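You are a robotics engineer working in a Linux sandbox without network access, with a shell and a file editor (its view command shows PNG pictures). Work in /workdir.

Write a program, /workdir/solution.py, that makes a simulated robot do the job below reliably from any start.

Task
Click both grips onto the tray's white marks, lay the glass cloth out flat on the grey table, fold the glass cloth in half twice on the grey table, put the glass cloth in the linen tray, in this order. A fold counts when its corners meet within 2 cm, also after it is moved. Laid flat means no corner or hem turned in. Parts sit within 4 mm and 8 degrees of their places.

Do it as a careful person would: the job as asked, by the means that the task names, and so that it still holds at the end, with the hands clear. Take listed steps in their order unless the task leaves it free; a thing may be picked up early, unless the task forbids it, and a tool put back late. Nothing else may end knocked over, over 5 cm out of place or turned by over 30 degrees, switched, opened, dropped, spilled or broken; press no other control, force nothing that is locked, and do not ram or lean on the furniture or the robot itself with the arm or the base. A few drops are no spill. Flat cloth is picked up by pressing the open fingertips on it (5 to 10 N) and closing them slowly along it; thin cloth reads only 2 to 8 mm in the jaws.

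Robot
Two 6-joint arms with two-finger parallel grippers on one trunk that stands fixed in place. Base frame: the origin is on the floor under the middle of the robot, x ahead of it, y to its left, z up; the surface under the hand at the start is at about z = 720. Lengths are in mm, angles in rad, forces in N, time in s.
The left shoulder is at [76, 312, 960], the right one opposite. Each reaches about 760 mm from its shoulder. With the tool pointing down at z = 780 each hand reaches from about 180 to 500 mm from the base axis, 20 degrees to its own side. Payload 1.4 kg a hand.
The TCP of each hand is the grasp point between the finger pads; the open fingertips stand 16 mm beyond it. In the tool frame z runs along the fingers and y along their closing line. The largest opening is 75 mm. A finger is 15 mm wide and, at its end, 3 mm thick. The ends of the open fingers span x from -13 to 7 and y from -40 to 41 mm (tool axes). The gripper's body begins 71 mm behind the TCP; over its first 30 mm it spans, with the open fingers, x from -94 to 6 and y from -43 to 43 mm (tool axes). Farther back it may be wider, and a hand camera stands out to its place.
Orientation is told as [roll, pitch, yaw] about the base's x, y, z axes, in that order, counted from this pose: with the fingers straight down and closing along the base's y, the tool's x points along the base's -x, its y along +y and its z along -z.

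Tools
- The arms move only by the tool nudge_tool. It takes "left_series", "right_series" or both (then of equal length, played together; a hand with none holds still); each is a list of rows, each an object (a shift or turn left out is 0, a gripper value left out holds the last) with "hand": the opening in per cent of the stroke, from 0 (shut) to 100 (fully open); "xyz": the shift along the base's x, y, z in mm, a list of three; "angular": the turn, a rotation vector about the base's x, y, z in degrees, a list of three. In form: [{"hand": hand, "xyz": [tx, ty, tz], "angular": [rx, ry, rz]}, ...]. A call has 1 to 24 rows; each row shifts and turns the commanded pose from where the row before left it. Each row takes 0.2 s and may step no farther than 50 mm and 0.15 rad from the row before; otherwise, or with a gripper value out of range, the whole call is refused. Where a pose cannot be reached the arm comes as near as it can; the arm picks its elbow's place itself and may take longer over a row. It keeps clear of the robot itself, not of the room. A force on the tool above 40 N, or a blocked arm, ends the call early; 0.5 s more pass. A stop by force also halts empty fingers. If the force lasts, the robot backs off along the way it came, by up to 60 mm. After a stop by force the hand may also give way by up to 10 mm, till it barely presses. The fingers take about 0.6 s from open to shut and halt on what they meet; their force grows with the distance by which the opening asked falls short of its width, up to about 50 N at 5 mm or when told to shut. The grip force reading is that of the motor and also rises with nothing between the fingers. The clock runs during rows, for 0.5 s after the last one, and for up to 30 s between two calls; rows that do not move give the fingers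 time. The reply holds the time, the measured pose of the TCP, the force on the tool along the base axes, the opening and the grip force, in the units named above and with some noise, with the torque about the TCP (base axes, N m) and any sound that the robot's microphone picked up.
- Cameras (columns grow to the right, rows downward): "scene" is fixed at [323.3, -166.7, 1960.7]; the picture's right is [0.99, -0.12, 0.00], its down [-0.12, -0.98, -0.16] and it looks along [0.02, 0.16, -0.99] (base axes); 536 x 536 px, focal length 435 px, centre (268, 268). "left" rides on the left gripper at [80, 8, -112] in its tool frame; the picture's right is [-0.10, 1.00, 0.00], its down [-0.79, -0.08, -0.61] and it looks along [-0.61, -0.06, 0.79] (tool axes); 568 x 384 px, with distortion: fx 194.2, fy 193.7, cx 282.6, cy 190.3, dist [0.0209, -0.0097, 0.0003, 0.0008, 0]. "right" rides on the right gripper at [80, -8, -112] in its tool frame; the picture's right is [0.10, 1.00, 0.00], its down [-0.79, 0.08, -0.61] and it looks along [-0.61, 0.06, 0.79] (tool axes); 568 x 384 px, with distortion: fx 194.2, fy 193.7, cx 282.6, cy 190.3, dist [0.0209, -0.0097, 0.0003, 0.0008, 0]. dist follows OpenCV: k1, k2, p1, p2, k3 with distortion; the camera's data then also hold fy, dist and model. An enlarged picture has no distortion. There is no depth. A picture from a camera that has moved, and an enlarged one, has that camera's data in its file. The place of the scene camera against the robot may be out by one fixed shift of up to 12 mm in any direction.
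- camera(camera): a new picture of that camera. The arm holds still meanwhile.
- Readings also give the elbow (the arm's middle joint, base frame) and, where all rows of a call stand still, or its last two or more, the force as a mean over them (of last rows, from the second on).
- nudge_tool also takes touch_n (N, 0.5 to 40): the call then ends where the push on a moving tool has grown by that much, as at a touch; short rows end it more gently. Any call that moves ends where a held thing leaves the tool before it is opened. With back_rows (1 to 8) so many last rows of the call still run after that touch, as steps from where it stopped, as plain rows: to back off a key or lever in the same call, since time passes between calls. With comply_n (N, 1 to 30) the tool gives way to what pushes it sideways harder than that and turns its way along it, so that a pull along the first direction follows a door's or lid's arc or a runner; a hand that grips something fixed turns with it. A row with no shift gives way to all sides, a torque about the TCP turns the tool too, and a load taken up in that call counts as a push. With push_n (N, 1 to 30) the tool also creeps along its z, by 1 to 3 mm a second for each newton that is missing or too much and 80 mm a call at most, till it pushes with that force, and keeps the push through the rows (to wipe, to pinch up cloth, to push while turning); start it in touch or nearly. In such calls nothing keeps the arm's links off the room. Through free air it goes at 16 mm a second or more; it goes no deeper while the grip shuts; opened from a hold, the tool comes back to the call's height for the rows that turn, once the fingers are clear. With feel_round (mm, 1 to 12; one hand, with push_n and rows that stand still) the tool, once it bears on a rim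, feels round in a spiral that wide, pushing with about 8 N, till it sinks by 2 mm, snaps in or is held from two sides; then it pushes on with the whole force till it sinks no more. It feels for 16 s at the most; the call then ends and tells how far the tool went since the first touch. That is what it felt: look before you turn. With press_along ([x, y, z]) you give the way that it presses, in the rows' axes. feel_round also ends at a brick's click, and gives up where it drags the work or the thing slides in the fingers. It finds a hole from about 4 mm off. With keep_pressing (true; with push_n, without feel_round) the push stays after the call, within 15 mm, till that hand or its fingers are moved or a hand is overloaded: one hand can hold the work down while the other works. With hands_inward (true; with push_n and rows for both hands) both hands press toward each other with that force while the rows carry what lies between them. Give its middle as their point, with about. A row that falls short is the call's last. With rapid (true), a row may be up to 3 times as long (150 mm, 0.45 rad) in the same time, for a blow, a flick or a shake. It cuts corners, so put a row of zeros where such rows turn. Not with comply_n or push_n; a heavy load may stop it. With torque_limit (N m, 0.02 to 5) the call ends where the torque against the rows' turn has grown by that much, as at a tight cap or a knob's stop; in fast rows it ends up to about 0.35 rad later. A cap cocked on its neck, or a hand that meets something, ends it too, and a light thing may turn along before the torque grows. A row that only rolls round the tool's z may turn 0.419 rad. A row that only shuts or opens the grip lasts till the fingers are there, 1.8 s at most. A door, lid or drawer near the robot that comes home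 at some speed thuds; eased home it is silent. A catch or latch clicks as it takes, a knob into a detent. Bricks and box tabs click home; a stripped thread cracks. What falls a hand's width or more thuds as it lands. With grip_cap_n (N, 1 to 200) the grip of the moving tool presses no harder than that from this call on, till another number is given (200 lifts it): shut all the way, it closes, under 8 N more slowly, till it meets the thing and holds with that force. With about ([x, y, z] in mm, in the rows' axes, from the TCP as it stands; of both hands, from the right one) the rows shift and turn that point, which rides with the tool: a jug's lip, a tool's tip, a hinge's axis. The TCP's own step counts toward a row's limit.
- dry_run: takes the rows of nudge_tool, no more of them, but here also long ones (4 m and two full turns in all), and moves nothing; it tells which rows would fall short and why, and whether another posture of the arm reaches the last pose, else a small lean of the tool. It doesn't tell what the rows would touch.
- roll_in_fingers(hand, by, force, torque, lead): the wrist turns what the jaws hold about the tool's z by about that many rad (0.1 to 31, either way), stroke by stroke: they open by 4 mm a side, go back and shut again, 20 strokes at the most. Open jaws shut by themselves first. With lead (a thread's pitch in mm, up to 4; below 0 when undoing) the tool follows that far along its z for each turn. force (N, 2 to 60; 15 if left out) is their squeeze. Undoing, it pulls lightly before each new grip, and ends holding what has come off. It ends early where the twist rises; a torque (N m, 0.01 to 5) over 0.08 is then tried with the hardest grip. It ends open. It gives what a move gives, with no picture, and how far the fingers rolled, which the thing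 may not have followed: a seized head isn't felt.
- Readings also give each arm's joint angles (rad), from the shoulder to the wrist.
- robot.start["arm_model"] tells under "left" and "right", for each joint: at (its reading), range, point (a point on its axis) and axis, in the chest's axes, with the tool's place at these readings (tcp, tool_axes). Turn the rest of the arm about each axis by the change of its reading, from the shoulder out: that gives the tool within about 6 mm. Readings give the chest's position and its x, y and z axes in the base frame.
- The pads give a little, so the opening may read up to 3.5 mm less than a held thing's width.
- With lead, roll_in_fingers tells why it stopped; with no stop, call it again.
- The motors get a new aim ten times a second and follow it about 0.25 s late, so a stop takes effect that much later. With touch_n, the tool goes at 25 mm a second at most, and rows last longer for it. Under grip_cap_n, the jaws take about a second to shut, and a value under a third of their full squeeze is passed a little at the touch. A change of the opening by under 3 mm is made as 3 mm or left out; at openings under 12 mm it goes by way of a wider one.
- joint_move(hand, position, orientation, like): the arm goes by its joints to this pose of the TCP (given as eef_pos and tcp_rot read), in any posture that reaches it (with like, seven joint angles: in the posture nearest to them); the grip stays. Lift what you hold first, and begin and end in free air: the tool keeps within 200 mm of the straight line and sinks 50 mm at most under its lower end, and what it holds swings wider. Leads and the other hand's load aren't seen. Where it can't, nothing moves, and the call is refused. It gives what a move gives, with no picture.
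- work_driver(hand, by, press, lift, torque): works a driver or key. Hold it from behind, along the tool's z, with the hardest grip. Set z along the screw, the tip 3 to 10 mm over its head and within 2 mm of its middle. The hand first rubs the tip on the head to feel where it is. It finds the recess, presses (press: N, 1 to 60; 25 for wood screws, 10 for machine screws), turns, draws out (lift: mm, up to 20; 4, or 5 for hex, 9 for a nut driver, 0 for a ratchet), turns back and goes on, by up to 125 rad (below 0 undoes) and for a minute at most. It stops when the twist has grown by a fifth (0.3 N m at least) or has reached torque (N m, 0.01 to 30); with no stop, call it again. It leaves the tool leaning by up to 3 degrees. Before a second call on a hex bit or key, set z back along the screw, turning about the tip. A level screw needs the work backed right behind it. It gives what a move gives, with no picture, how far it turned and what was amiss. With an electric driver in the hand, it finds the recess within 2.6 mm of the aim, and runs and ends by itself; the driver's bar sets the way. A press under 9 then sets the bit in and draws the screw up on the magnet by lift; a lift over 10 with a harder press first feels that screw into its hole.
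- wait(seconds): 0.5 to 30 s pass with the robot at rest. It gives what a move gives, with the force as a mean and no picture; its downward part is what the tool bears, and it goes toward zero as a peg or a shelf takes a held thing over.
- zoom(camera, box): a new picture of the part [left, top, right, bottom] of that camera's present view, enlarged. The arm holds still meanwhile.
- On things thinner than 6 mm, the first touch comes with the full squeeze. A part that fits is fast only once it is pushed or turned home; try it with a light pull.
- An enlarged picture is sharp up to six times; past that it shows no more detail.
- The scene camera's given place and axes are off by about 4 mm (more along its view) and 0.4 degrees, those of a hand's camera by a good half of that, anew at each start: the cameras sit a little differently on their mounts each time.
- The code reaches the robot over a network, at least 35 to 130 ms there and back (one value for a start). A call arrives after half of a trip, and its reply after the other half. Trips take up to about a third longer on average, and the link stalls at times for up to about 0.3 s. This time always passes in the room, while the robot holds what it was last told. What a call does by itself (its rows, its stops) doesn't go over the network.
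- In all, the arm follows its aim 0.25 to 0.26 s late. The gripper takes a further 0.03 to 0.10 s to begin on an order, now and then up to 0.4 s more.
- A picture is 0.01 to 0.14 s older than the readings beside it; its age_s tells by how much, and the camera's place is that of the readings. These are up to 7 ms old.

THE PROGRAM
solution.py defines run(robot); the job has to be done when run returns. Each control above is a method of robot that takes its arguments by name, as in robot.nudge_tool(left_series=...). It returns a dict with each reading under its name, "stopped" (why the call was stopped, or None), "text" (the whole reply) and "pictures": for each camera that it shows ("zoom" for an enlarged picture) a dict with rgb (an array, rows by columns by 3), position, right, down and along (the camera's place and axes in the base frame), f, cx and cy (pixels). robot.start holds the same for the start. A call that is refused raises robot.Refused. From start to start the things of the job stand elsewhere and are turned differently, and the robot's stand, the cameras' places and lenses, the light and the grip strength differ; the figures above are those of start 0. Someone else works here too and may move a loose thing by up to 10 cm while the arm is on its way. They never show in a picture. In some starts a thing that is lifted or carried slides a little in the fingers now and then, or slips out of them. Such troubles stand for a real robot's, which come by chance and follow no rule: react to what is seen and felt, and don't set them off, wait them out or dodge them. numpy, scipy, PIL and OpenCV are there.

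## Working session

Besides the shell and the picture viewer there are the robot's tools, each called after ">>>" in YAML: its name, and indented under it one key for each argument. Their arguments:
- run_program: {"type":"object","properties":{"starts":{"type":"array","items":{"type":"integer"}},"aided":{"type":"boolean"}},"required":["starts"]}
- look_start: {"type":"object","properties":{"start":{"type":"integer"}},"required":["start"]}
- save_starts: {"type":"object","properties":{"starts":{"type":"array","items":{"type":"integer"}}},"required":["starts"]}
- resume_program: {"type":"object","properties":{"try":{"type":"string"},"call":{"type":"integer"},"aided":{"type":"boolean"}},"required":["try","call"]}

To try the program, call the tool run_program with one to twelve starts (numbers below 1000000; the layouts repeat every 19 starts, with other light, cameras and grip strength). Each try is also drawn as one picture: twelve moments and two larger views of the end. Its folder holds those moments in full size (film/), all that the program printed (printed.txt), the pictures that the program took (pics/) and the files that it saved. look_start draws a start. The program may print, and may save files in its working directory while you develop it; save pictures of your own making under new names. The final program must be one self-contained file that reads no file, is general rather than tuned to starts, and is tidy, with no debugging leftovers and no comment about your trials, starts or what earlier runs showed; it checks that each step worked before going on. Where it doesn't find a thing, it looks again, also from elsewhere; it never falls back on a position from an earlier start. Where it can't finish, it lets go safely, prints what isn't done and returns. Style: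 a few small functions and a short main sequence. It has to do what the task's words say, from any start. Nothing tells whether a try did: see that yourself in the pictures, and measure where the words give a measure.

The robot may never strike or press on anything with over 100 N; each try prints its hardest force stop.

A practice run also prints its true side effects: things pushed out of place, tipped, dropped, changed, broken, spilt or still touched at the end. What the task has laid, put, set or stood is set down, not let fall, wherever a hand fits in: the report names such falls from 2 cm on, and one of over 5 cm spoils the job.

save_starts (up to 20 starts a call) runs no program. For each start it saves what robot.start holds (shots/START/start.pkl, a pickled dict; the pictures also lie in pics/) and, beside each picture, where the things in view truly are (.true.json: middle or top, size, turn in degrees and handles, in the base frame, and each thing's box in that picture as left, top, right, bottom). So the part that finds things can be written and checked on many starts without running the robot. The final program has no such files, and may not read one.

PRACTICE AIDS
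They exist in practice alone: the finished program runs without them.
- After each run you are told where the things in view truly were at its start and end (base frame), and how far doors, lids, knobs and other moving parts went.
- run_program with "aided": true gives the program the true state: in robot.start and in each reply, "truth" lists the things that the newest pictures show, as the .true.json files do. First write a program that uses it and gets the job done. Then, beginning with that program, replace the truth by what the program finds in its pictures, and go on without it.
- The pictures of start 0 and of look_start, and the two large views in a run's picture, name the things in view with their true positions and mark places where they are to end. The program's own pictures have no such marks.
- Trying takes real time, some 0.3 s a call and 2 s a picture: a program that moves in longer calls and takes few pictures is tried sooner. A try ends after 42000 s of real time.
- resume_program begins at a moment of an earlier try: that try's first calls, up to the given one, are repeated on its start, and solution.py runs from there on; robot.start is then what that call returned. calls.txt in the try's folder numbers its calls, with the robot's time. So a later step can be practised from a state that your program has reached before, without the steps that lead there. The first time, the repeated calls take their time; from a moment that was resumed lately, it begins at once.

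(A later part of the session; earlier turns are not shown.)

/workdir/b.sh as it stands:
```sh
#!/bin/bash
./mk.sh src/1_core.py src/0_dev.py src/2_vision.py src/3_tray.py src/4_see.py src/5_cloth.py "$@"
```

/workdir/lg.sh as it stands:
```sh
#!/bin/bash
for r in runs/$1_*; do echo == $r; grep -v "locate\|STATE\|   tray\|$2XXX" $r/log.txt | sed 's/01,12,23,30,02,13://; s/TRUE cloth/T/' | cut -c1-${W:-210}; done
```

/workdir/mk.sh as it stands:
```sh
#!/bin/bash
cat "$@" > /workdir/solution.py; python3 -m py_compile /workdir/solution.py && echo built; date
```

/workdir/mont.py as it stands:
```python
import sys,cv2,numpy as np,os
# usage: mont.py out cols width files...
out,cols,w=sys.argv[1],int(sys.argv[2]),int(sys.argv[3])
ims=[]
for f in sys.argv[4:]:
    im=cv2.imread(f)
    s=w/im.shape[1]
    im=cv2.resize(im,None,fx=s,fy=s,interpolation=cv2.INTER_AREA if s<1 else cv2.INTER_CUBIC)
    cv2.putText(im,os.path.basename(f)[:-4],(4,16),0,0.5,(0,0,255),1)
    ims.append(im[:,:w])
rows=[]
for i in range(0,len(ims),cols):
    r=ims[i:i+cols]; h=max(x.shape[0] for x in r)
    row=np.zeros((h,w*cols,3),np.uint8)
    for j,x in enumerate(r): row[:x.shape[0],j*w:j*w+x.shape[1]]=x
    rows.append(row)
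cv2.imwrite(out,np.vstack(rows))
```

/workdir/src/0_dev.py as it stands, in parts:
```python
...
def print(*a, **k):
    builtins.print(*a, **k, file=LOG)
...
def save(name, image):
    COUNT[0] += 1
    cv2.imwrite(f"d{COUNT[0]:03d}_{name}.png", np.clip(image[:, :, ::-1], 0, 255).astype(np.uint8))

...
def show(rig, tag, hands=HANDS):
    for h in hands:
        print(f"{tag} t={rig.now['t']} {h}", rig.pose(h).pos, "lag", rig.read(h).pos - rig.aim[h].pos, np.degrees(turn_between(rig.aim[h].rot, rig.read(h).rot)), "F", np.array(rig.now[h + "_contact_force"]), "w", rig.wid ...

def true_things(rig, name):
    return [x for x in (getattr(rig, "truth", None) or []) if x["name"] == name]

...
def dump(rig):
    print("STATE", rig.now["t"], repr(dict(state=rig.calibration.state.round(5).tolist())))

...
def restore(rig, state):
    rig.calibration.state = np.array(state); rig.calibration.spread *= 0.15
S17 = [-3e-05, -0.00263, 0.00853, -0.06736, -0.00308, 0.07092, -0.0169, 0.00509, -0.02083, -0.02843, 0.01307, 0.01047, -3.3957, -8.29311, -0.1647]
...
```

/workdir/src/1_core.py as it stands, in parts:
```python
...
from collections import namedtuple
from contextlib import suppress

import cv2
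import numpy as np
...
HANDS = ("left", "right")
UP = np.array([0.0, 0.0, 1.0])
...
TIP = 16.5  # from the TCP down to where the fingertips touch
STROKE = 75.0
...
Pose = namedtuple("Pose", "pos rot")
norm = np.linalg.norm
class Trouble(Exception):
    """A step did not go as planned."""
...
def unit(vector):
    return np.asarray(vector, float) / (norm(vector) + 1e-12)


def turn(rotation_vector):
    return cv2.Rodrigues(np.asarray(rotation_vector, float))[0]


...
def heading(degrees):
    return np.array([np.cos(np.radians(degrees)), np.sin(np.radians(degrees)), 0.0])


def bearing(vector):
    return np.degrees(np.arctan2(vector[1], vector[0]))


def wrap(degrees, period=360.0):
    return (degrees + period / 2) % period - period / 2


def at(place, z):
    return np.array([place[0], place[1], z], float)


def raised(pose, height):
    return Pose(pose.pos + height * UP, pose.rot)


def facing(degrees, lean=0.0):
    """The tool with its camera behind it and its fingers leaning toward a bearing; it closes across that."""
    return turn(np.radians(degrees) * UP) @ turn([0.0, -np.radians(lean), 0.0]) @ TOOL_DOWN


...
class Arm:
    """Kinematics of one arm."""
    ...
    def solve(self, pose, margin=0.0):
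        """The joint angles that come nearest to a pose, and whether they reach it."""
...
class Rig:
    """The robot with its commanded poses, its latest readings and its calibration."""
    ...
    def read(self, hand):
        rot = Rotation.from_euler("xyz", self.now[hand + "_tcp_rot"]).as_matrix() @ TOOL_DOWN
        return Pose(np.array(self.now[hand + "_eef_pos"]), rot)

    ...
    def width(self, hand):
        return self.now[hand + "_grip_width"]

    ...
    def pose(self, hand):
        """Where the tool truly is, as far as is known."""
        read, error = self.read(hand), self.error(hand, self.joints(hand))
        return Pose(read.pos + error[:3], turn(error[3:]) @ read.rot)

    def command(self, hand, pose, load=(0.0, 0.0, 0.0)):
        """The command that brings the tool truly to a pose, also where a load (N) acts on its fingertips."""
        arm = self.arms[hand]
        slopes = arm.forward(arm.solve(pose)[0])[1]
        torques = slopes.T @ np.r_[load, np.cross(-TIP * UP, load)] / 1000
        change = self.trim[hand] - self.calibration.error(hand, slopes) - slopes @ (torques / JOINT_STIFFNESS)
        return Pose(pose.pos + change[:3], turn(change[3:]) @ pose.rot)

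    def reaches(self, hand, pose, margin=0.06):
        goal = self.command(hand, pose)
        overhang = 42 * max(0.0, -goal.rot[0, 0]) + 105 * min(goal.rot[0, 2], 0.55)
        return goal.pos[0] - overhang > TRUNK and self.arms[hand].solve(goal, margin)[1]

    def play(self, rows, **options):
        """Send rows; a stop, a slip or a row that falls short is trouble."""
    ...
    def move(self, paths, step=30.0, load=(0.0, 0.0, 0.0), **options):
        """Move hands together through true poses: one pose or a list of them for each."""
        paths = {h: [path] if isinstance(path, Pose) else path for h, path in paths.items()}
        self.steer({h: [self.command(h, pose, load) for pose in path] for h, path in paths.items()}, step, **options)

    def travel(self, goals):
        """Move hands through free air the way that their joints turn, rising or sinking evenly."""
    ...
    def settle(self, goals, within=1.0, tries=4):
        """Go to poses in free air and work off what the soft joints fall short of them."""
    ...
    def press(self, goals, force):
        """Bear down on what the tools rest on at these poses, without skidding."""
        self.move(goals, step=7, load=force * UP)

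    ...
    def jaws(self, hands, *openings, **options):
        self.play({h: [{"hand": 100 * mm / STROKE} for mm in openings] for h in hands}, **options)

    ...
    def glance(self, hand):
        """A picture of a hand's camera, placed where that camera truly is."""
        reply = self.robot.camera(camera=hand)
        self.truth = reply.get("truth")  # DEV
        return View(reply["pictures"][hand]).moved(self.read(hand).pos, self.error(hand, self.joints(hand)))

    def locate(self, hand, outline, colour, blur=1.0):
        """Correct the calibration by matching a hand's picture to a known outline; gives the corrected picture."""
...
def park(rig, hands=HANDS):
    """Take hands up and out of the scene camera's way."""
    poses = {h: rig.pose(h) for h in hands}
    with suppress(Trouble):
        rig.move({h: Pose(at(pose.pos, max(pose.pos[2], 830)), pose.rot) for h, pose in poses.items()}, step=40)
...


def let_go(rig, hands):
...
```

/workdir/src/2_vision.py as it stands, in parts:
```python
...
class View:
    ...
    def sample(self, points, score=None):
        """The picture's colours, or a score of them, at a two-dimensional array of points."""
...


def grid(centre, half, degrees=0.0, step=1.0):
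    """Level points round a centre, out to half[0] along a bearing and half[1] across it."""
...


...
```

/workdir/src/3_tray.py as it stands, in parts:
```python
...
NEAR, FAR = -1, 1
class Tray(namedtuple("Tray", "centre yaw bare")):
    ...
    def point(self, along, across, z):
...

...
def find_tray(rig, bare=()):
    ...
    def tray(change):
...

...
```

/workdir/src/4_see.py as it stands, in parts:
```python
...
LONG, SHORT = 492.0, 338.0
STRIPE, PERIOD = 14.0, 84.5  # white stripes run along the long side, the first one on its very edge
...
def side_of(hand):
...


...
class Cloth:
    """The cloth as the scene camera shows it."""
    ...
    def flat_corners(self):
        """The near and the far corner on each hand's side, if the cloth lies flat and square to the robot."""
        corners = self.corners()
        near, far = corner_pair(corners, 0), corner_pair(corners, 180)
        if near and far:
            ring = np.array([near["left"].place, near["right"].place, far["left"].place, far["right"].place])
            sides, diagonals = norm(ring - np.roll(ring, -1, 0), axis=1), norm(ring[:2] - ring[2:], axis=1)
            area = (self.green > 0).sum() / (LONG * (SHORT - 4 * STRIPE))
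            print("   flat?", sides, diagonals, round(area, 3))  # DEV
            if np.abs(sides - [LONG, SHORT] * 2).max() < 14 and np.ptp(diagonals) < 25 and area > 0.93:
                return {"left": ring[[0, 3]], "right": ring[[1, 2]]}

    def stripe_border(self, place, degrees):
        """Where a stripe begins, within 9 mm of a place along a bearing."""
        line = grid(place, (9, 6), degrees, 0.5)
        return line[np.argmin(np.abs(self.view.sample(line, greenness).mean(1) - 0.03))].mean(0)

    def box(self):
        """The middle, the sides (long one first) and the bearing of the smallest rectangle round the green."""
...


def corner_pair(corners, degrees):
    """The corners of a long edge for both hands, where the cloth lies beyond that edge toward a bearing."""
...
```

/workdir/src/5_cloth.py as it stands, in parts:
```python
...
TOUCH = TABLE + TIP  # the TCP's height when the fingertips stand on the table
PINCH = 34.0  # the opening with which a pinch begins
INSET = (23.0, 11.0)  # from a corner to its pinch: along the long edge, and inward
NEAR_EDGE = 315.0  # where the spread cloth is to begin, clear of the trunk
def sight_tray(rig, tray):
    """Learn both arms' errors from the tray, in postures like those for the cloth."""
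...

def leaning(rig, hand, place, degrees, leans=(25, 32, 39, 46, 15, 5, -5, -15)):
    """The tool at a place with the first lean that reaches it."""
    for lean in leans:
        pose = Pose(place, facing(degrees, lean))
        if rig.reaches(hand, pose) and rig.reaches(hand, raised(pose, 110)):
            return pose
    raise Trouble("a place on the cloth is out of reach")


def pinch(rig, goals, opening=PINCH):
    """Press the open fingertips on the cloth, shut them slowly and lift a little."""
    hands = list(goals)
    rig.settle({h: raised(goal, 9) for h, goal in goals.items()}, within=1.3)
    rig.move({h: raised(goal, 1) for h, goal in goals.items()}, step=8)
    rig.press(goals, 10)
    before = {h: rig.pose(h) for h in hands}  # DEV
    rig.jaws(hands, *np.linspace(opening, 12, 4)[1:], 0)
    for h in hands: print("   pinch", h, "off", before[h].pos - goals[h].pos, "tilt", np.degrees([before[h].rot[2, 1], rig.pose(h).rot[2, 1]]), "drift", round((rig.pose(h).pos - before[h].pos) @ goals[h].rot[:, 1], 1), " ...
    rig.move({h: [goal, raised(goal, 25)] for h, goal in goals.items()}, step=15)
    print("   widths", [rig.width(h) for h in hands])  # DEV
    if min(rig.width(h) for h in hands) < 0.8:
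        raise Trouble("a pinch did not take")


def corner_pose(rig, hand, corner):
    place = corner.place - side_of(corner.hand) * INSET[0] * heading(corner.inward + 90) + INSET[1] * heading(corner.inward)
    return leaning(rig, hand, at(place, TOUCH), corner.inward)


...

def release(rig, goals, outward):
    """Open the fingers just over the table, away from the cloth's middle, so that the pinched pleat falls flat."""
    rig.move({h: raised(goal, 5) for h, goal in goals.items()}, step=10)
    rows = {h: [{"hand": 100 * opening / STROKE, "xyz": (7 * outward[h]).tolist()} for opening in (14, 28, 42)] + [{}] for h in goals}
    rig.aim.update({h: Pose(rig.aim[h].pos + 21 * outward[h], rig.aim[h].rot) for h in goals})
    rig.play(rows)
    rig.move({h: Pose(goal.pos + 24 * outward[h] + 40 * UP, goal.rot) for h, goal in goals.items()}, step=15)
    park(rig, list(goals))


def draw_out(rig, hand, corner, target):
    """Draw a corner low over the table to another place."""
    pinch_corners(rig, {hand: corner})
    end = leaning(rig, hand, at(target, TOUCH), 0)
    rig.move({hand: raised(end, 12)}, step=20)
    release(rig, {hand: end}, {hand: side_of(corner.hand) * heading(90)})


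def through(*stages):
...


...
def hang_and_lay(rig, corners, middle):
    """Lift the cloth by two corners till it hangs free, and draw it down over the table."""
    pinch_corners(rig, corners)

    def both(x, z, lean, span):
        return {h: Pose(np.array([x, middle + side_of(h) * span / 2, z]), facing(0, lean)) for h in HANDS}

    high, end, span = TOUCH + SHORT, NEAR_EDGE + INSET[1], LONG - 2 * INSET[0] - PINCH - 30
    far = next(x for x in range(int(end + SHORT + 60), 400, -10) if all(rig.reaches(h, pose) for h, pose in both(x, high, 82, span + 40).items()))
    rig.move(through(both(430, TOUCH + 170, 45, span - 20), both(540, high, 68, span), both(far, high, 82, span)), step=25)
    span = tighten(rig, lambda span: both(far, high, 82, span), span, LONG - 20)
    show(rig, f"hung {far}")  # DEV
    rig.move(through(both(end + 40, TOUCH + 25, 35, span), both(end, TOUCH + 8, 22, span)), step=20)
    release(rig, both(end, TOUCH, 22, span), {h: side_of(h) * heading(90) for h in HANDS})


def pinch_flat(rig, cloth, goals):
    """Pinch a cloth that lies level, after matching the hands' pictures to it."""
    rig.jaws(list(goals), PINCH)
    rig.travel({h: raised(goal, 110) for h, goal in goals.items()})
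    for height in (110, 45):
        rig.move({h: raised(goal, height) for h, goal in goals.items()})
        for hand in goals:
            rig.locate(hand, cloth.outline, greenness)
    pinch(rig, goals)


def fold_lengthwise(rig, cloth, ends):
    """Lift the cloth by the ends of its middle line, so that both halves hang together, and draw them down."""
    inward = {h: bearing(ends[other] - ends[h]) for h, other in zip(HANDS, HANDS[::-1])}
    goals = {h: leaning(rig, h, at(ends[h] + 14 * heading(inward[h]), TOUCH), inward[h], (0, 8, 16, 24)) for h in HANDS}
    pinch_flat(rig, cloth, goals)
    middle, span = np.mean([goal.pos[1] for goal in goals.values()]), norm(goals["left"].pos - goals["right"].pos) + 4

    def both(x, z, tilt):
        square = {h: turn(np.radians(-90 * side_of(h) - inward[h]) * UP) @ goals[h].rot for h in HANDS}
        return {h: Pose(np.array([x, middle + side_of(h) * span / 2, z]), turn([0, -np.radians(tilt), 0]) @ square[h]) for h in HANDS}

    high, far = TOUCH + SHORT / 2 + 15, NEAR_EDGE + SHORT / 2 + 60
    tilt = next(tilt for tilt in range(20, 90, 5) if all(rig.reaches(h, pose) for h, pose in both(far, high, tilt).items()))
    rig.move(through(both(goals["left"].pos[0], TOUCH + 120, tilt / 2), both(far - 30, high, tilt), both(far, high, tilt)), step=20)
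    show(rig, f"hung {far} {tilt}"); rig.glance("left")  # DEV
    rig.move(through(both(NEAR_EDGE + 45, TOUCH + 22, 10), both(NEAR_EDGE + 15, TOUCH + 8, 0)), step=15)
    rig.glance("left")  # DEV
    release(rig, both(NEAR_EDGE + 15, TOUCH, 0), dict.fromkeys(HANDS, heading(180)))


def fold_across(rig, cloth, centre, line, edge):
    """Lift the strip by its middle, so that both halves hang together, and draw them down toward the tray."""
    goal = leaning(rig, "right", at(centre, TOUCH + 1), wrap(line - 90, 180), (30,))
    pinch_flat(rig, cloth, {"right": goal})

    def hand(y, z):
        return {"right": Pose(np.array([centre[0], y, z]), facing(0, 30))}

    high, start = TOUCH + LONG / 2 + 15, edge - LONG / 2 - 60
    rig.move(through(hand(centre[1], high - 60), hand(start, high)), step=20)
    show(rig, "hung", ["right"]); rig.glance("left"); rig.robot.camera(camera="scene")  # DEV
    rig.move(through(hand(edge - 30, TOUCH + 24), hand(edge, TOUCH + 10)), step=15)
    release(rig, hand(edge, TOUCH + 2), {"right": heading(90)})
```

>>> resume_program:
  try: "024_start17"
  call: 92
  aided: true

```text
start 17: the program crashed; ended at 195 s after 37 calls; force stops 0; side effects: glass cloth is still touched; picture: runs/027_start17/film.png
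truly, at the start (base frame, mm): linen tray middle [397.0, 372.0, 740.0], turned -91.0 degrees; tray grip middle [348.0, 393.0, 736.0], turned -91.0 degrees; tray grip middle [447.0, 351.0, 736.0], turned -91.0 degrees; glass cloth middle [439.0, -168.0, 738.0], its own corners [[384.0, -54.0, 721.0], [526.0, -78.0, 721.0], [432.0, -200.0, 743.0], [275.0, -260.0, 722.0]], 30% lying open; grey table top [547.0, 39.0, 720.0], turned -90.0 degrees; linen tray top [397.0, 372.0, 725.0], turned -1.0 degrees
truly, at the end (base frame, mm): linen tray middle [397.0, 372.0, 740.0], turned -91.0 degrees; tray grip middle [348.0, 393.0, 736.0], turned -91.0 degrees; tray grip middle [447.0, 351.0, 736.0], turned -91.0 degrees; glass cloth middle [398.0, -33.0, 724.0], its own corners [[466.0, 172.0, 727.0], [463.0, 182.0, 723.0], [494.0, -233.0, 721.0], [464.0, -280.0, 721.0]], 46% lying open; grey table top [547.0, 39.0, 720.0], turned -90.0 degrees; linen tray top [397.0, 372.0, 725.0], turned -1.0 degrees
Traceback (most recent call last):
  File "solution.py", line 1040, in run
    test(rig, "left", (415, 130), 0, 25, 70, 10, "centre70")
    ~~~~^^^^^^^^^^^^^^^^^^^^^^^^^^^^^^^^^^^^^^^^^^^^^^^^^^^^
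  File "solution.py", line 1033, in test
    with suppress(Trouble): rig.jaws([hand], 14, opening * 0.7, opening + 6)
                            ~~~~~~~~^^^^^^^^^^^^^^^^^^^^^^^^^^^^^^^^^^^^^^^^
  File "solution.py", line 256, in jaws
    self.play({h: [{"hand": 100 * mm / STROKE} for mm in openings] for h in hands}, **options)
    ~~~~~~~~~^^^^^^^^^^^^^^^^^^^^^^^^^^^^^^^^^^^^^^^^^^^^^^^^^^^^^^^^^^^^^^^^^^^^^^^^^^^^^^^^^
  File "solution.py", line 197, in play
    self.now = self.robot.nudge_tool(**{h + "_series": r[first:first + 24] for h, r in rows.items()}, **options)
               ~~~~~~~~~~~~~~~~~~~~~^^^^^^^^^^^^^^^^^^^^^^^^^^^^^^^^^^^^^^^^^^^^^^^^^^^^^^^^^^^^^^^^^^^^^^^^^^^^
Refused: 101.33333333333333 is not a number from 0 to 100
```

```bash
cd /workdir; W=200 ./lg.sh 027; python3 mont.py m.png 3 500 runs/027_start17/d*_t_*.png $(ls runs/027_start17/d*cloth.png | tail -1)
```

```text
== runs/027_start17
   T [[472, 211, 723], [473, 212, 725], [477, -282, 721], [457, -281, 721]] 0.49 736.0  [  2.4 494.   20.  492.2 493.  493.3] {}
   pressed [-4.8, -2.4, 32.4] [-6.8 -0.9 -5.6]
TEST centre18 34 18 F [-3.8, -0.3, 28.8] w 4.6 1.8
   T [[471, 191, 723], [473, 191, 725], [496, -247, 723], [467, -300, 721]] 0.49 756.0  [  2.8 438.6  60.4 491.  438.7 491.1] {}
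   pressed [-3.6, 1.7, 16.0] [-4.3  2.4 -2.2]
TEST centre70 70 10 F [-2.1, 1.1, 15.6] w 4.9 2.8
```

View /workdir/m.png

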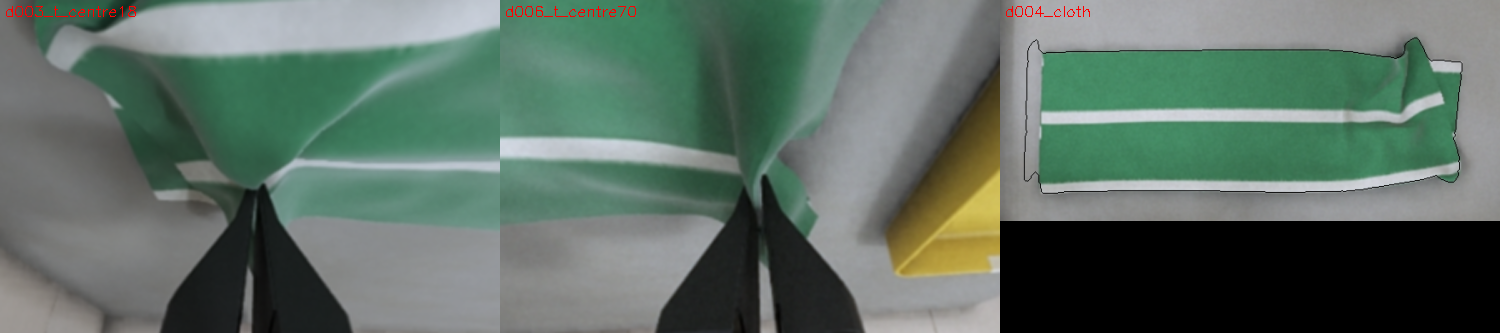

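```bash
cd /workdir
cat > dev/p2.py <<'E'

def tc(rig, tag):
    rig.robot.camera(camera="scene"); v = rig.glance("right")
    c = true_things(rig, "glass cloth")
    print(tag, "w", rig.width("right"), "F", rig.now["right_contact_force"], np.array(c[0]["own_corners"]).astype(int).tolist() if c else None)
    save("t_" + tag, v.image)

def test(rig, place, degrees, lean, opening, force, stride=7, lift=120):
    hand = "right"
    cloth = Cloth(rig)
    goal = Pose(at(place, TOUCH + 3), facing(degrees, lean)); goals = {hand: goal}
    rig.jaws([hand], opening)
    rig.travel({hand: raised(goal, 70)})
    rig.locate(hand, cloth.outline, greenness)
    rig.settle({hand: raised(goal, 9)}, within=1.0)
    rig.move({hand: raised(goal, 1)}, step=8)
    rig.press(goals, force)
    for o in list(np.arange(opening, 11, -stride)[1:]) + [0]:
        with suppress(Trouble): rig.jaws([hand], o)
    tc(rig, "shut")
    try:
        rig.move({hand: [goal, raised(goal, lift)]}, step=15)
    except Trouble as t: print(t)
    tc(rig, "up")

def run(robot):
    rig = Rig(robot); restore(rig, S17)
    test(rig, ARGS)
E
cat > v.sh <<'E'
#!/bin/bash
sed "s/ARGS/$2/" dev/$1.py > dev/_v.py; ./b.sh dev/_v.py | head -1
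E
chmod +x v.sh; ./v.sh p2 "(410, -43), 0, 10, 72, 10"
```

```text
built
```

>>> resume_program:
  try: "024_start17"
  call: 92
  aided: true

```text
start 17: the program ran to its end; ended at 169 s after 24 calls; force stops 0; side effects: glass cloth is still touched; picture: runs/028_start17/film.png
truly, at the start (base frame, mm): linen tray middle [397.0, 372.0, 740.0], turned -91.0 degrees; tray grip middle [348.0, 393.0, 736.0], turned -91.0 degrees; tray grip middle [447.0, 351.0, 736.0], turned -91.0 degrees; glass cloth middle [439.0, -168.0, 738.0], its own corners [[384.0, -54.0, 721.0], [526.0, -78.0, 721.0], [432.0, -200.0, 743.0], [275.0, -260.0, 722.0]], 30% lying open; grey table top [547.0, 39.0, 720.0], turned -90.0 degrees; linen tray top [397.0, 372.0, 725.0], turned -1.0 degrees
truly, at the end (base frame, mm): linen tray middle [397.0, 372.0, 740.0], turned -91.0 degrees; tray grip middle [348.0, 393.0, 736.0], turned -91.0 degrees; tray grip middle [447.0, 351.0, 736.0], turned -91.0 degrees; glass cloth middle [401.0, -32.0, 755.0], its own corners [[476.0, 142.0, 724.0], [479.0, 138.0, 724.0], [492.0, -203.0, 721.0], [473.0, -205.0, 721.0]], 36% lying open; grey table top [547.0, 39.0, 720.0], turned -90.0 degrees; linen tray top [397.0, 372.0, 725.0], turned -1.0 degrees
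```

```bash
cd /workdir; W=200 ./lg.sh 028; python3 mont.py m.png 3 500 runs/028_start17/d*_t_*.png $(ls runs/028_start17/pics/*scene.png | tail -1)
```

```text
== runs/028_start17
   T [[472, 211, 723], [473, 212, 725], [477, -282, 721], [457, -281, 721]] 0.49 736.0  [  2.4 494.   20.  492.2 493.  493.3] {}
   note: 159.6 ['stopped in row 1 (right hand): the held thing left the tool; the commanded pose is now the measured one']
shut w 3.4 F [0.1, -0.3, -0.5] [[473, 192, 723], [475, 190, 724], [479, -259, 721], [460, -259, 721]]
up w 3.4 F [-1.4, -1.1, -1.1] [[476, 142, 724], [479, 138, 724], [492, -203, 721], [473, -205, 721]]
```

View /workdir/m.png

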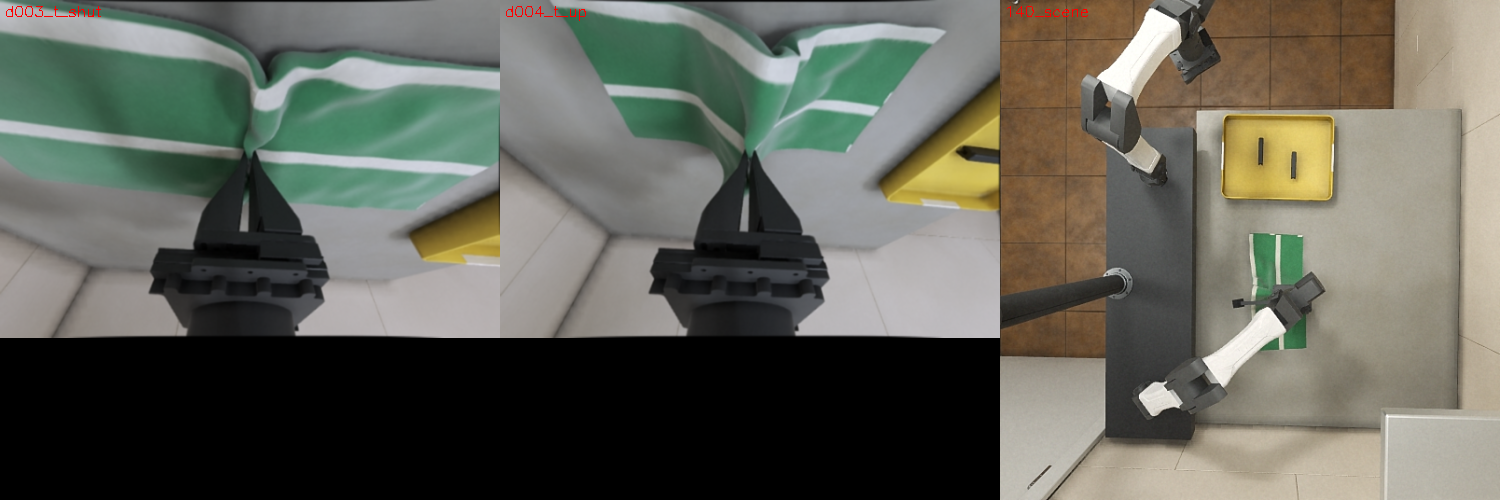

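```bash
cd /workdir
python3 - <<'E'
p='src/5_cloth.py'; s=open(p).read()
old=s[s.index("def pinch(rig"):s.index("def corner_pose")]
new='''def gather(rig, goals):
    """Shut the pressing fingers slowly. A call that ends as the cloth shifts under them is taken up again."""
    for _ in range(6):
        with suppress(Trouble):
            rig.press(goals, 10)
            return rig.jaws(list(goals), *np.arange(max(rig.width(h) for h in goals) - 7, 11.5, -7), 0)
    raise Trouble("the fingers would not shut")


def pinch(rig, goals, least=0.8):
    """Press the open fingertips on the cloth, gather it between them and lift it a little."""
    hands = list(goals)
    rig.settle({h: raised(goal, 9) for h, goal in goals.items()}, within=1.1)
    rig.move({h: raised(goal, 1) for h, goal in goals.items()}, step=8)
    before = {h: rig.pose(h) for h in hands}  # DEV
    gather(rig, goals)
    for h in hands: print("   pinch", h, "off", before[h].pos - goals[h].pos, rig.pose(h).pos - goals[h].pos, "tilt", np.degrees([before[h].rot[2, 1], rig.pose(h).rot[2, 1]]), "F", rig.now[h + "_contact_force"][2], "w", rig.width(h))  # DEV
    rig.move({h: [goal, raised(goal, 25)] for h, goal in goals.items()}, step=15)
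    print("   widths", [rig.width(h) for h in hands])  # DEV
    if min(rig.width(h) for h in hands) < least:
        raise Trouble("a pinch did not take")


'''
s=s.replace(old,new)
old=s[s.index("def release("):s.index("def draw_out")]
new='''def release(rig, goals, outward, sweep=21):
    """Open the fingers just over the table, away from the cloth's middle, so that the pinched pleat falls flat."""
    rig.move({h: raised(goal, 5) for h, goal in goals.items()}, step=10)
    rows = {h: [{"hand": 100 * opening / STROKE, "xyz": (7 * outward[h]).tolist()} for opening in (14, 28, 42)] + [{}] for h in goals}
    rig.aim.update({h: Pose(rig.aim[h].pos + 21 * outward[h], rig.aim[h].rot) for h in goals})
    rig.play(rows)
    rig.move({h: [Pose(goal.pos + sweep * outward[h] + height * UP, goal.rot) for height in (6, 45)] for h, goal in goals.items()}, step=15)
    park(rig, list(goals))


'''
s=s.replace(old,new)
s=s.replace("def pinch_flat(rig, cloth, goals):","def pinch_flat(rig, cloth, goals, opening=PINCH):").replace('''    rig.jaws(list(goals), PINCH)
    rig.travel({h: raised(goal, 110) for h, goal in goals.items()})
    for height''','''    rig.jaws(list(goals), opening)
    rig.travel({h: raised(goal, 110) for h, goal in goals.items()})
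    for height''')
old=s[s.index("def fold_across"):]
new='''def fold_across(rig, cloth, centre, line, edge):
    """Lift the strip by its middle, so that both halves hang together, and draw them down toward the tray."""
    goal = leaning(rig, "right", at(centre, TOUCH + 2), wrap(line - 90, 180), (LEAN2,))
    pinch_flat(rig, cloth, {"right": goal}, 72)

    def hand(y, z, lean):
        return {"right": Pose(np.array([centre[0], y, z]), facing(0, lean))}

    high, start = TOUCH + LONG / 2 - 10, edge - LONG / 2 - 50
    rig.move(through(hand(centre[1], high - 60, LEAN2), hand(start, high, max(LEAN2, 20))), step=20)
    show(rig, "hung", ["right"]); peek(rig)  # DEV
    rig.move(through(hand((start + edge - 30) / 2, (high + TOUCH + 24) / 2, LEAN2)), step=15); peek(rig)  # DEV
    rig.move(through(hand(edge - 30, TOUCH + 24, LEAN2), hand(edge, TOUCH + 12, LEAN2)), step=15)
    peek(rig)  # DEV
    release(rig, hand(edge, TOUCH + 5, LEAN2), {"right": heading(90)}, 50)
'''
s=s.replace(old,new)
open(p,'w').write(s)
E
cat >> src/0_dev.py <<'E'
# DEV-BEGIN
def peek(rig, hand="left"):
    v = rig.glance(hand); c = true_things(rig, "glass cloth")
    print("   peek", np.array(c[0]["own_corners"]).astype(int).tolist() if c else None)
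    save("peek", v.image)
# DEV-END
E
cat > dev/p3.py <<'E'

LEAN2 = ARGS
def run(robot):
    rig = Rig(robot); restore(rig, S17)
    cloth = Cloth(rig)
    centre, size, line = cloth.box()
    rig.travel({"left": Pose(np.array([560.0, 250, 900]), facing(-100, 50))})
    try:
        fold_across(rig, cloth, centre, line, 60)
    except Trouble as t:
        print("FAILED", t); let_go(rig, HANDS)
    park(rig, ["left"])
    print("   box", Cloth(rig).box()); dump(rig)
E
./v.sh p3 10
```

```text
built
```

>>> resume_program:
  try: "024_start17"
  call: 92
  aided: true

```text
start 17: the program crashed; ended at 146 s after 4 calls; force stops 0; side effects: none; picture: runs/029_start17/film.png
truly, at the start (base frame, mm): linen tray middle [397.0, 372.0, 740.0], turned -91.0 degrees; tray grip middle [348.0, 393.0, 736.0], turned -91.0 degrees; tray grip middle [447.0, 351.0, 736.0], turned -91.0 degrees; glass cloth middle [439.0, -168.0, 738.0], its own corners [[384.0, -54.0, 721.0], [526.0, -78.0, 721.0], [432.0, -200.0, 743.0], [275.0, -260.0, 722.0]], 30% lying open; grey table top [547.0, 39.0, 720.0], turned -90.0 degrees; linen tray top [397.0, 372.0, 725.0], turned -1.0 degrees
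truly, at the end (base frame, mm): linen tray middle [397.0, 372.0, 740.0], turned -91.0 degrees; tray grip middle [348.0, 393.0, 736.0], turned -91.0 degrees; tray grip middle [447.0, 351.0, 736.0], turned -91.0 degrees; glass cloth middle [397.0, -34.0, 723.0], its own corners [[472.0, 211.0, 723.0], [473.0, 212.0, 725.0], [477.0, -282.0, 721.0], [457.0, -281.0, 721.0]], 49% lying open; grey table top [547.0, 39.0, 720.0], turned -90.0 degrees; linen tray top [397.0, 372.0, 725.0], turned -1.0 degrees
Traceback (most recent call last):
  File "solution.py", line 1032, in run
    rig.travel({"left": Pose(np.array([560.0, 250, 900]), facing(-100, 50))})
    ~~~~~~~~~~^^^^^^^^^^^^^^^^^^^^^^^^^^^^^^^^^^^^^^^^^^^^^^^^^^^^^^^^^^^^^^^
  File "solution.py", line 233, in travel
    self.move(paths, step=48)
    ~~~~~~~~~^^^^^^^^^^^^^^^^
  File "solution.py", line 219, in move
    self.steer({h: [self.command(h, pose, load) for pose in path] for h, path in paths.items()}, step, **options)
    ~~~~~~~~~~^^^^^^^^^^^^^^^^^^^^^^^^^^^^^^^^^^^^^^^^^^^^^^^^^^^^^^^^^^^^^^^^^^^^^^^^^^^^^^^^^^^^^^^^^^^^^^^^^^^
  File "solution.py", line 214, in steer
    self.play(rows, **options)
    ~~~~~~~~~^^^^^^^^^^^^^^^^^
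  File "solution.py", line 203, in play
    raise Trouble(self.now["stopped"] or "a place is out of reach")
<run_path>.Trouble: a place is out of reach
```

```bash
cd /workdir; sed -i 's/Pose(np.array(\[560.0, 250, 900\]), facing(-100, 50))/Pose(np.array([450.0, 260, 900]), facing(-85, 25))/' dev/p3.py; ./v.sh p3 10
```

```text
built
```

>>> resume_program:
  try: "024_start17"
  call: 92
  aided: true

```text
start 17: the program ran to its end; ended at 195 s after 37 calls; force stops 0; side effects: none; picture: runs/030_start17/film.png
truly, at the start (base frame, mm): linen tray middle [397.0, 372.0, 740.0], turned -91.0 degrees; tray grip middle [348.0, 393.0, 736.0], turned -91.0 degrees; tray grip middle [447.0, 351.0, 736.0], turned -91.0 degrees; glass cloth middle [439.0, -168.0, 738.0], its own corners [[384.0, -54.0, 721.0], [526.0, -78.0, 721.0], [432.0, -200.0, 743.0], [275.0, -260.0, 722.0]], 30% lying open; grey table top [547.0, 39.0, 720.0], turned -90.0 degrees; linen tray top [397.0, 372.0, 725.0], turned -1.0 degrees
truly, at the end (base frame, mm): linen tray middle [397.0, 372.0, 740.0], turned -91.0 degrees; tray grip middle [348.0, 393.0, 736.0], turned -91.0 degrees; tray grip middle [447.0, 351.0, 736.0], turned -91.0 degrees; glass cloth middle [414.0, -6.0, 726.0], its own corners [[514.0, -90.0, 728.0], [519.0, -93.0, 721.0], [494.0, -124.0, 721.0], [475.0, -128.0, 721.0]], 27% lying open; grey table top [547.0, 39.0, 720.0], turned -90.0 degrees; linen tray top [397.0, 372.0, 725.0], turned -1.0 degrees
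```

```bash
cd /workdir; W=200 ./lg.sh 030; python3 mont.py m.png 2 600 runs/030_start17/d*_peek.png $(ls runs/030_start17/d*cloth.png | tail -1)
```

```text
== runs/030_start17
   T [[472, 211, 723], [473, 212, 725], [477, -282, 721], [457, -281, 721]] 0.49 736.0  [  2.4 494.   20.  492.2 493.  493.3] {}
   note: 162.2 ['stopped in row 7 (right hand): the held thing left the tool; the commanded pose is now the measured one']
   pinch right off [ 0.8 -0.5  4. ] [-0.2 -0.6  2.7] tilt [-0.1 -0.5] F 14.7 w 3.5
   widths [3.4]
hung t=176.1 right [ 410.7 -235.6  966.8] lag [-2.   0.9 -3.7] [-0.5  0.6 -0.2] F [ 1.   0.8 -0.9] w 3.4
   peek [[509, -251, 749], [522, -231, 752], [498, -282, 751], [489, -255, 739]]
   peek [[528, -140, 723], [531, -132, 721], [522, -189, 721], [501, -193, 721]]
   peek [[515, -104, 729], [520, -106, 721], [496, -139, 721], [476, -143, 721]]
   note: 186.5 ["right hand out of reach, approached as far as the arm can: row 1 (row 1: the arm can't take that pose from this posture; short by 4.0 mm and 0.0 rad)"]
FAILED a place is out of reach
   note: 188.9 ["right hand out of reach, approached as far as the arm can: row 1 (row 1: the arm can't take that pose from this posture; short by 10.0 mm and 0.0 rad)"]
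   T [[514, -90, 728], [519, -93, 721], [494, -124, 721], [475, -128, 721]] 0.27 748.0  [ 9.1 39.8 19.4 54.9 40.1 56.2] {}
   box (array([422.5, -18.8, 722. ]), [250.9595489501953, 195.55702209472656], -83.15722608566284)
```

View /workdir/m.png

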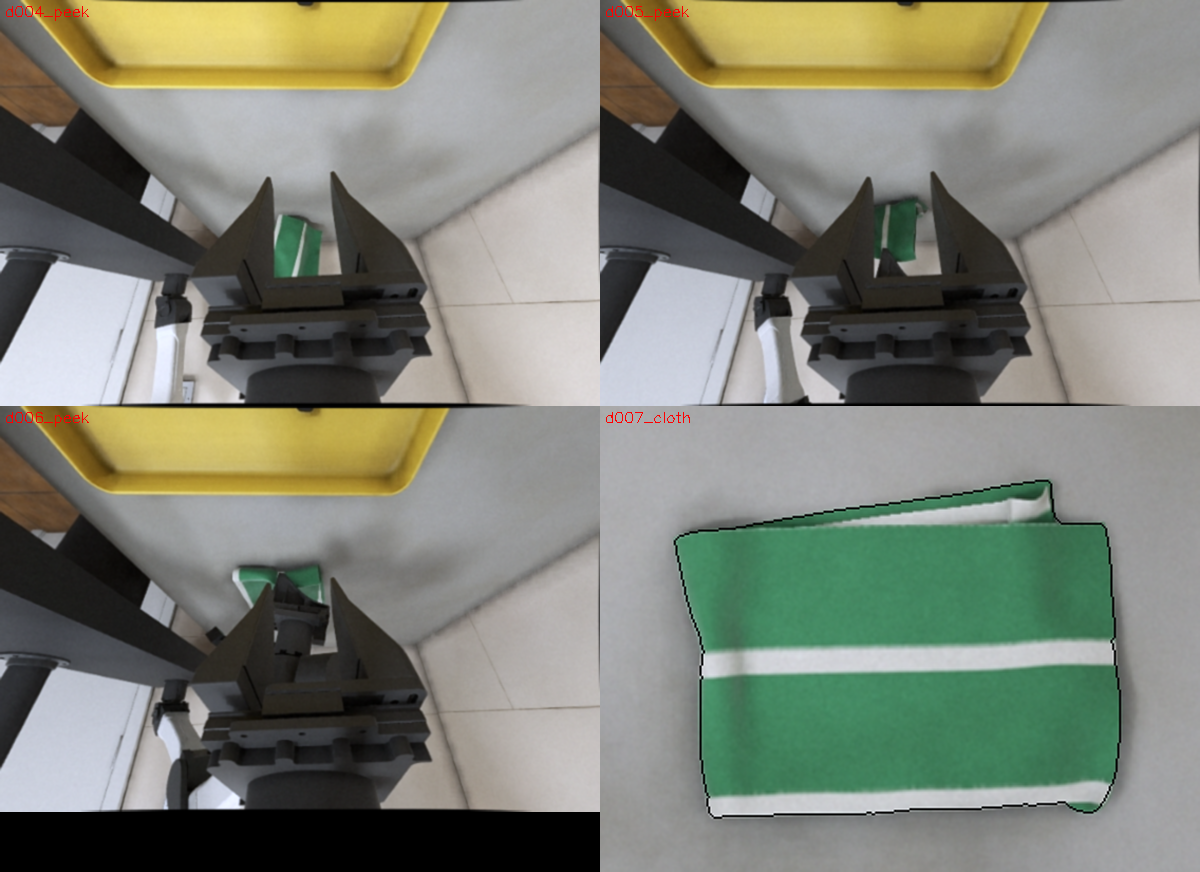

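```bash
cd /workdir
cat > dev/k3.py <<'E'
import pickle
exec("".join(open("/workdir/src/"+f).read() for f in ("1_core.py","2_vision.py")))
S=pickle.load(open('shots/9/start.pkl','rb'))
arms={h:Arm(S["arm_model"][h],np.array(S["chest position"])) for h in HANDS}
def ok(h,p,lean,roll): return arms[h].solve(Pose(np.array(p,float),turn([np.radians(roll),0,0])@facing(0,lean)),0.06)[1]
for h,x in (("left",335),("right",635)):
  for z in (740,850,970):
    for y in (-250,-190,-100,0,60):
        out=[]
        for roll in (-30,-15,0,15,30):
            L=[l for l in range(0,90,5) if ok(h,(x,y,z),l,roll)]
            out.append(f"{roll}: {L[0]}-{L[-1]}" if L else f"{roll}: -")
        print(h,z,y," | ".join(out))
E
python3 dev/k3.py
```

```text
left 740 -250 -30: 0-85 | -15: 25-85 | 0: 65-85 | 15: 85-85 | 30: -
left 740 -190 -30: 0-85 | -15: 0-85 | 0: 25-85 | 15: 55-85 | 30: 75-85
left 740 -100 -30: 0-85 | -15: 0-85 | 0: 0-85 | 15: 15-85 | 30: 40-85
left 740 0 -30: 0-70 | -15: 0-75 | 0: 0-80 | 15: 0-80 | 30: 5-80
left 740 60 -30: 0-55 | -15: 0-70 | 0: 0-75 | 15: 0-75 | 30: 0-80
left 850 -250 -30: 5-85 | -15: 35-85 | 0: 70-85 | 15: 80-85 | 30: 85-85
left 850 -190 -30: 0-85 | -15: 10-85 | 0: 35-85 | 15: 60-85 | 30: 75-85
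left 850 -100 -30: 0-85 | -15: 0-85 | 0: 0-85 | 15: 25-85 | 30: 45-85
left 850 0 -30: 0-80 | -15: 0-85 | 0: 0-85 | 15: 0-85 | 30: 20-85
left 850 60 -30: 0-75 | -15: 0-80 | 0: 0-80 | 15: 0-85 | 30: 5-85
left 970 -250 -30: 25-85 | -15: 60-85 | 0: 80-85 | 15: 85-85 | 30: 85-85
left 970 -190 -30: 5-85 | -15: 30-85 | 0: 55-85 | 15: 70-85 | 30: 80-85
left 970 -100 -30: 0-85 | -15: 0-85 | 0: 25-85 | 15: 45-85 | 30: 60-85
left 970 0 -30: 0-85 | -15: 0-85 | 0: 5-85 | 15: 25-85 | 30: 40-85
left 970 60 -30: 0-85 | -15: 0-85 | 0: 0-85 | 15: 15-85 | 30: 30-85
right 740 -250 -30: 25-85 | -15: 25-85 | 0: 25-85 | 15: 20-85 | 30: 20-85
right 740 -190 -30: 30-85 | -15: 30-85 | 0: 25-85 | 15: 25-85 | 30: 20-85
right 740 -100 -30: 45-85 | -15: 35-85 | 0: 30-85 | 15: 25-85 | 30: 25-85
right 740 0 -30: 60-85 | -15: 50-85 | 0: 45-85 | 15: 35-85 | 30: 30-85
right 740 60 -30: 75-85 | -15: 65-85 | 0: 55-85 | 15: 45-85 | 30: 35-85
right 850 -250 -30: 30-85 | -15: 30-85 | 0: 25-85 | 15: 25-85 | 30: 25-85
right 850 -190 -30: 35-85 | -15: 30-85 | 0: 30-85 | 15: 25-85 | 30: 25-85
right 850 -100 -30: 45-85 | -15: 40-85 | 0: 35-85 | 15: 30-85 | 30: 25-85
right 850 0 -30: 60-85 | -15: 55-85 | 0: 45-85 | 15: 40-85 | 30: 30-85
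right 850 60 -30: 70-85 | -15: 65-85 | 0: 60-85 | 15: 50-85 | 30: 40-85
right 970 -250 -30: 40-85 | -15: 35-85 | 0: 35-85 | 15: 35-85 | 30: 35-85
right 970 -190 -30: 45-85 | -15: 40-85 | 0: 40-85 | 15: 35-85 | 30: 30-85
right 970 -100 -30: 50-85 | -15: 50-85 | 0: 45-85 | 15: 40-85 | 30: 35-85
right 970 0 -30: 65-85 | -15: 60-85 | 0: 55-85 | 15: 50-85 | 30: 40-85
right 970 60 -30: 75-85 | -15: 70-85 | 0: 65-85 | 15: 60-85 | 30: 50-85
```

```bash
cd /workdir
python3 - <<'E'
p='src/1_core.py'; s=open(p).read()
s=s.replace('''    def reaches(self, hand, pose, margin=0.06):
        goal = self.command(hand, pose)
''','''    def reaches(self, hand, pose, load=(0.0, 0.0, 0.0)):
        goal = self.command(hand, pose, load)
''').replace("solve(goal, margin)[1]","solve(goal, 0.08)[1]")
s=s.replace("from contextlib import suppress\n","from contextlib import suppress\nfrom itertools import product\n")
open(p,'w').write(s)
p='src/5_cloth.py'; s=open(p).read()
s=s.replace("leans=(25, 32, 39, 46, 15, 5, -5, -15)","leans=(20, 27, 34, 41, 47, 10, 0, -10)")
s=s.replace("if rig.reaches(hand, pose) and rig.reaches(hand, raised(pose, 110)):","if rig.reaches(hand, pose) and rig.reaches(hand, pose, 12 * UP) and rig.reaches(hand, raised(pose, 90)):")
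s=s.replace("raised(pose, 110)","raised(pose, 90)").replace("raised(goal, 110)","raised(goal, 90)").replace("for height in (110, 45)","for height in (90, 45)")
s=s.replace("both(x, high, 82, span + 40)","both(x + 8, high, 82, span)")
s=s.replace("both(end, TOUCH + 8, 22, span)","both(end, TOUCH + 8, 15, span)").replace("both(end, TOUCH, 22, span)","both(end, TOUCH, 15, span)").replace("both(end + 40, TOUCH + 25, 35, span)","both(end + 40, TOUCH + 25, 28, span)")
s=s[:s.index("def fold_lengthwise")]+'''def holding(rig, hand, place, rot, way, tilt):
    """A pose for a hand that carries cloth: as it pinched, but tilted back from its way, and leant as its reach needs."""
    for more, lean in sorted(product(range(-30, 46, 7), range(-24, 41, 6)), key=lambda change: change[0] ** 2 + 2 * change[1] ** 2):
        pose = Pose(place, turn(np.radians(tilt + more) * np.cross(UP, way)) @ rot @ turn([0.0, -np.radians(lean), 0.0]))
        if rig.reaches(hand, pose):
            print("      holding", hand, place, tilt + more, lean)  # DEV
            return pose
    raise Trouble("a place for the cloth is out of reach")


def fold(rig, cloth, ends, facings, half, target, way):
    """Lift the cloth by the ends of its middle line, so that both halves hang together, and draw them down along a way."""
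    line = unit(ends["left"] - ends["right"])
    square = np.cross(UP, way) * np.sign(np.cross(UP, way) @ line)
    spin = turn(np.radians(wrap(bearing(square) - bearing(line))) * UP)
    goals = {h: leaning(rig, h, ends[h] - side_of(h) * 14 * line + (TIP - 1) * UP, bearing(line) + facings[h], (12, 20, 27, 34, 41, 0)) for h in HANDS}
    pinch_flat(rig, cloth, goals, WIDE)
    span, depth = norm(goals["left"].pos - goals["right"].pos) + 4, half - WIDE / 2

    def both(centre, height, tilt):
        return {h: holding(rig, h, at(centre + side_of(h) * span / 2 * square, TOUCH + height), spin @ goals[h].rot, way, tilt) for h in HANDS}

    end = at(target, 0) - WIDE / 2 * way
    start = end - (depth + 45) * way
    rig.move(through(both((ends["left"] + ends["right"]) / 2, 0.6 * depth, 5), both(start + 25 * way, depth + 18, 15), both(start, depth + 18, 20)), step=20)
    show(rig, "hung"); peek(rig)  # DEV
    rig.move(through(both(end - 22 * way, 22, 15), both(end, 9, 10)), step=15)
    peek(rig)  # DEV
    release(rig, both(end, 3, 2), dict.fromkeys(HANDS, way), 45)
'''
s=s.replace("INSET = (","WIDE = 72.0  # the opening that gathers several layers\nINSET = (")
open(p,'w').write(s)
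p='src/4_see.py'; s=open(p).read()
s=s.replace("< 14 and np.ptp(diagonals) < 25","< 22 and np.ptp(diagonals) < 35")
s=s.replace('''    def stripe_border(''','''    def middle_line(self, near, far):
        """The ends of the line that halves the stripes, judged where these lie smoothest."""
        points = grid((near + far) / 2, (SHORT / 2, LONG / 2 + 25), bearing(far - near))
        green = ndimage.binary_opening(self.view.sample(points, greenness) > 0, iterations=2)
        first, last = green.argmax(1), green.shape[1] - 1 - green[:, ::-1].argmax(1)
        rows = np.nonzero(green.sum(1) > 0.9 * LONG)[0]
        lengths = (last - first)[rows]
        fit = np.polyfit(rows, (first + last)[rows] / 2, 1, w=1 / (1 + ((np.percentile(lengths, 80) - lengths) / 4) ** 2))
        print("   lengths", lengths[::25], "middles", ((first + last)[rows] / 2 - np.polyval(fit, rows))[::25], np.polyval(fit, [0, SHORT]) - (green.shape[1] - 1) / 2)  # DEV
        across = heading(bearing(far - near) + 90)
        return [end + (np.polyval(fit, row) - (green.shape[1] - 1) / 2) * across for end, row in ((near, 0), (far, SHORT))]

    def stripe_border(''')
open(p,'w').write(s)
E
cat > dev/s4.py <<'E'

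def spread(rig, middle):
    for _ in range(5):
        cloth = Cloth(rig)
        flat = cloth.flat_corners()
        dump(rig)
        if flat:
            return cloth, flat
        corners = corner_pair(cloth.corners(), 0)
        left = corners["left"]
        if norm(left.place - corners["right"].place) < 300:
            target = left.place + 130 * heading(left.inward + 135)
            draw_out(rig, "right", left, (max(target[0], 350), target[1]))
        else:
            hang_and_lay(rig, corners, middle)
    raise Trouble("not flat")

def first_fold(rig, cloth, flat, edge):
    near, far = cloth.middle_line(*(flat["left"] + flat["right"]) / 2)
    fold(rig, cloth, {"left": near, "right": far}, dict.fromkeys(HANDS, 180), LONG / 2, (470, min(edge - 60, 30)), heading(90))

def second_fold(rig):
    cloth = Cloth(rig); dump(rig)
    centre, size, line = cloth.box()
    print("   box", centre, size, line)
    ends = {h: cloth.stripe_border(centre - STRIPE / 2 * heading(line) + side_of(h) * (size[1] / 2 - 25) * heading(line + 90), line) + side_of(h) * 25 * heading(line + 90) for h in HANDS}
    print("   ends", ends)
    fold(rig, cloth, ends, {"left": 180, "right": 0}, SHORT / 2, (330, centre[1]), heading(180))

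def run(robot):
    rig = Rig(robot)
    park(rig)
    tray = find_tray(rig, (NEAR, FAR))
    sight_tray(rig, tray)
    edge = min(tray.point(a, -125, 0)[1] for a in (-150, 150))
    middle = min(-100, edge - 283)
    try:
        cloth, flat = spread(rig, middle)
        first_fold(rig, cloth, flat, edge)
        second_fold(rig)
    except (Trouble, IndexError, TypeError) as t:
        builtins.print("FAILED", repr(t))
        let_go(rig, HANDS)
    print("   box", Cloth(rig).box())
    dump(rig)
E
./b.sh dev/s4.py
```

```text
built
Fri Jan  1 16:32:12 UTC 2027
```

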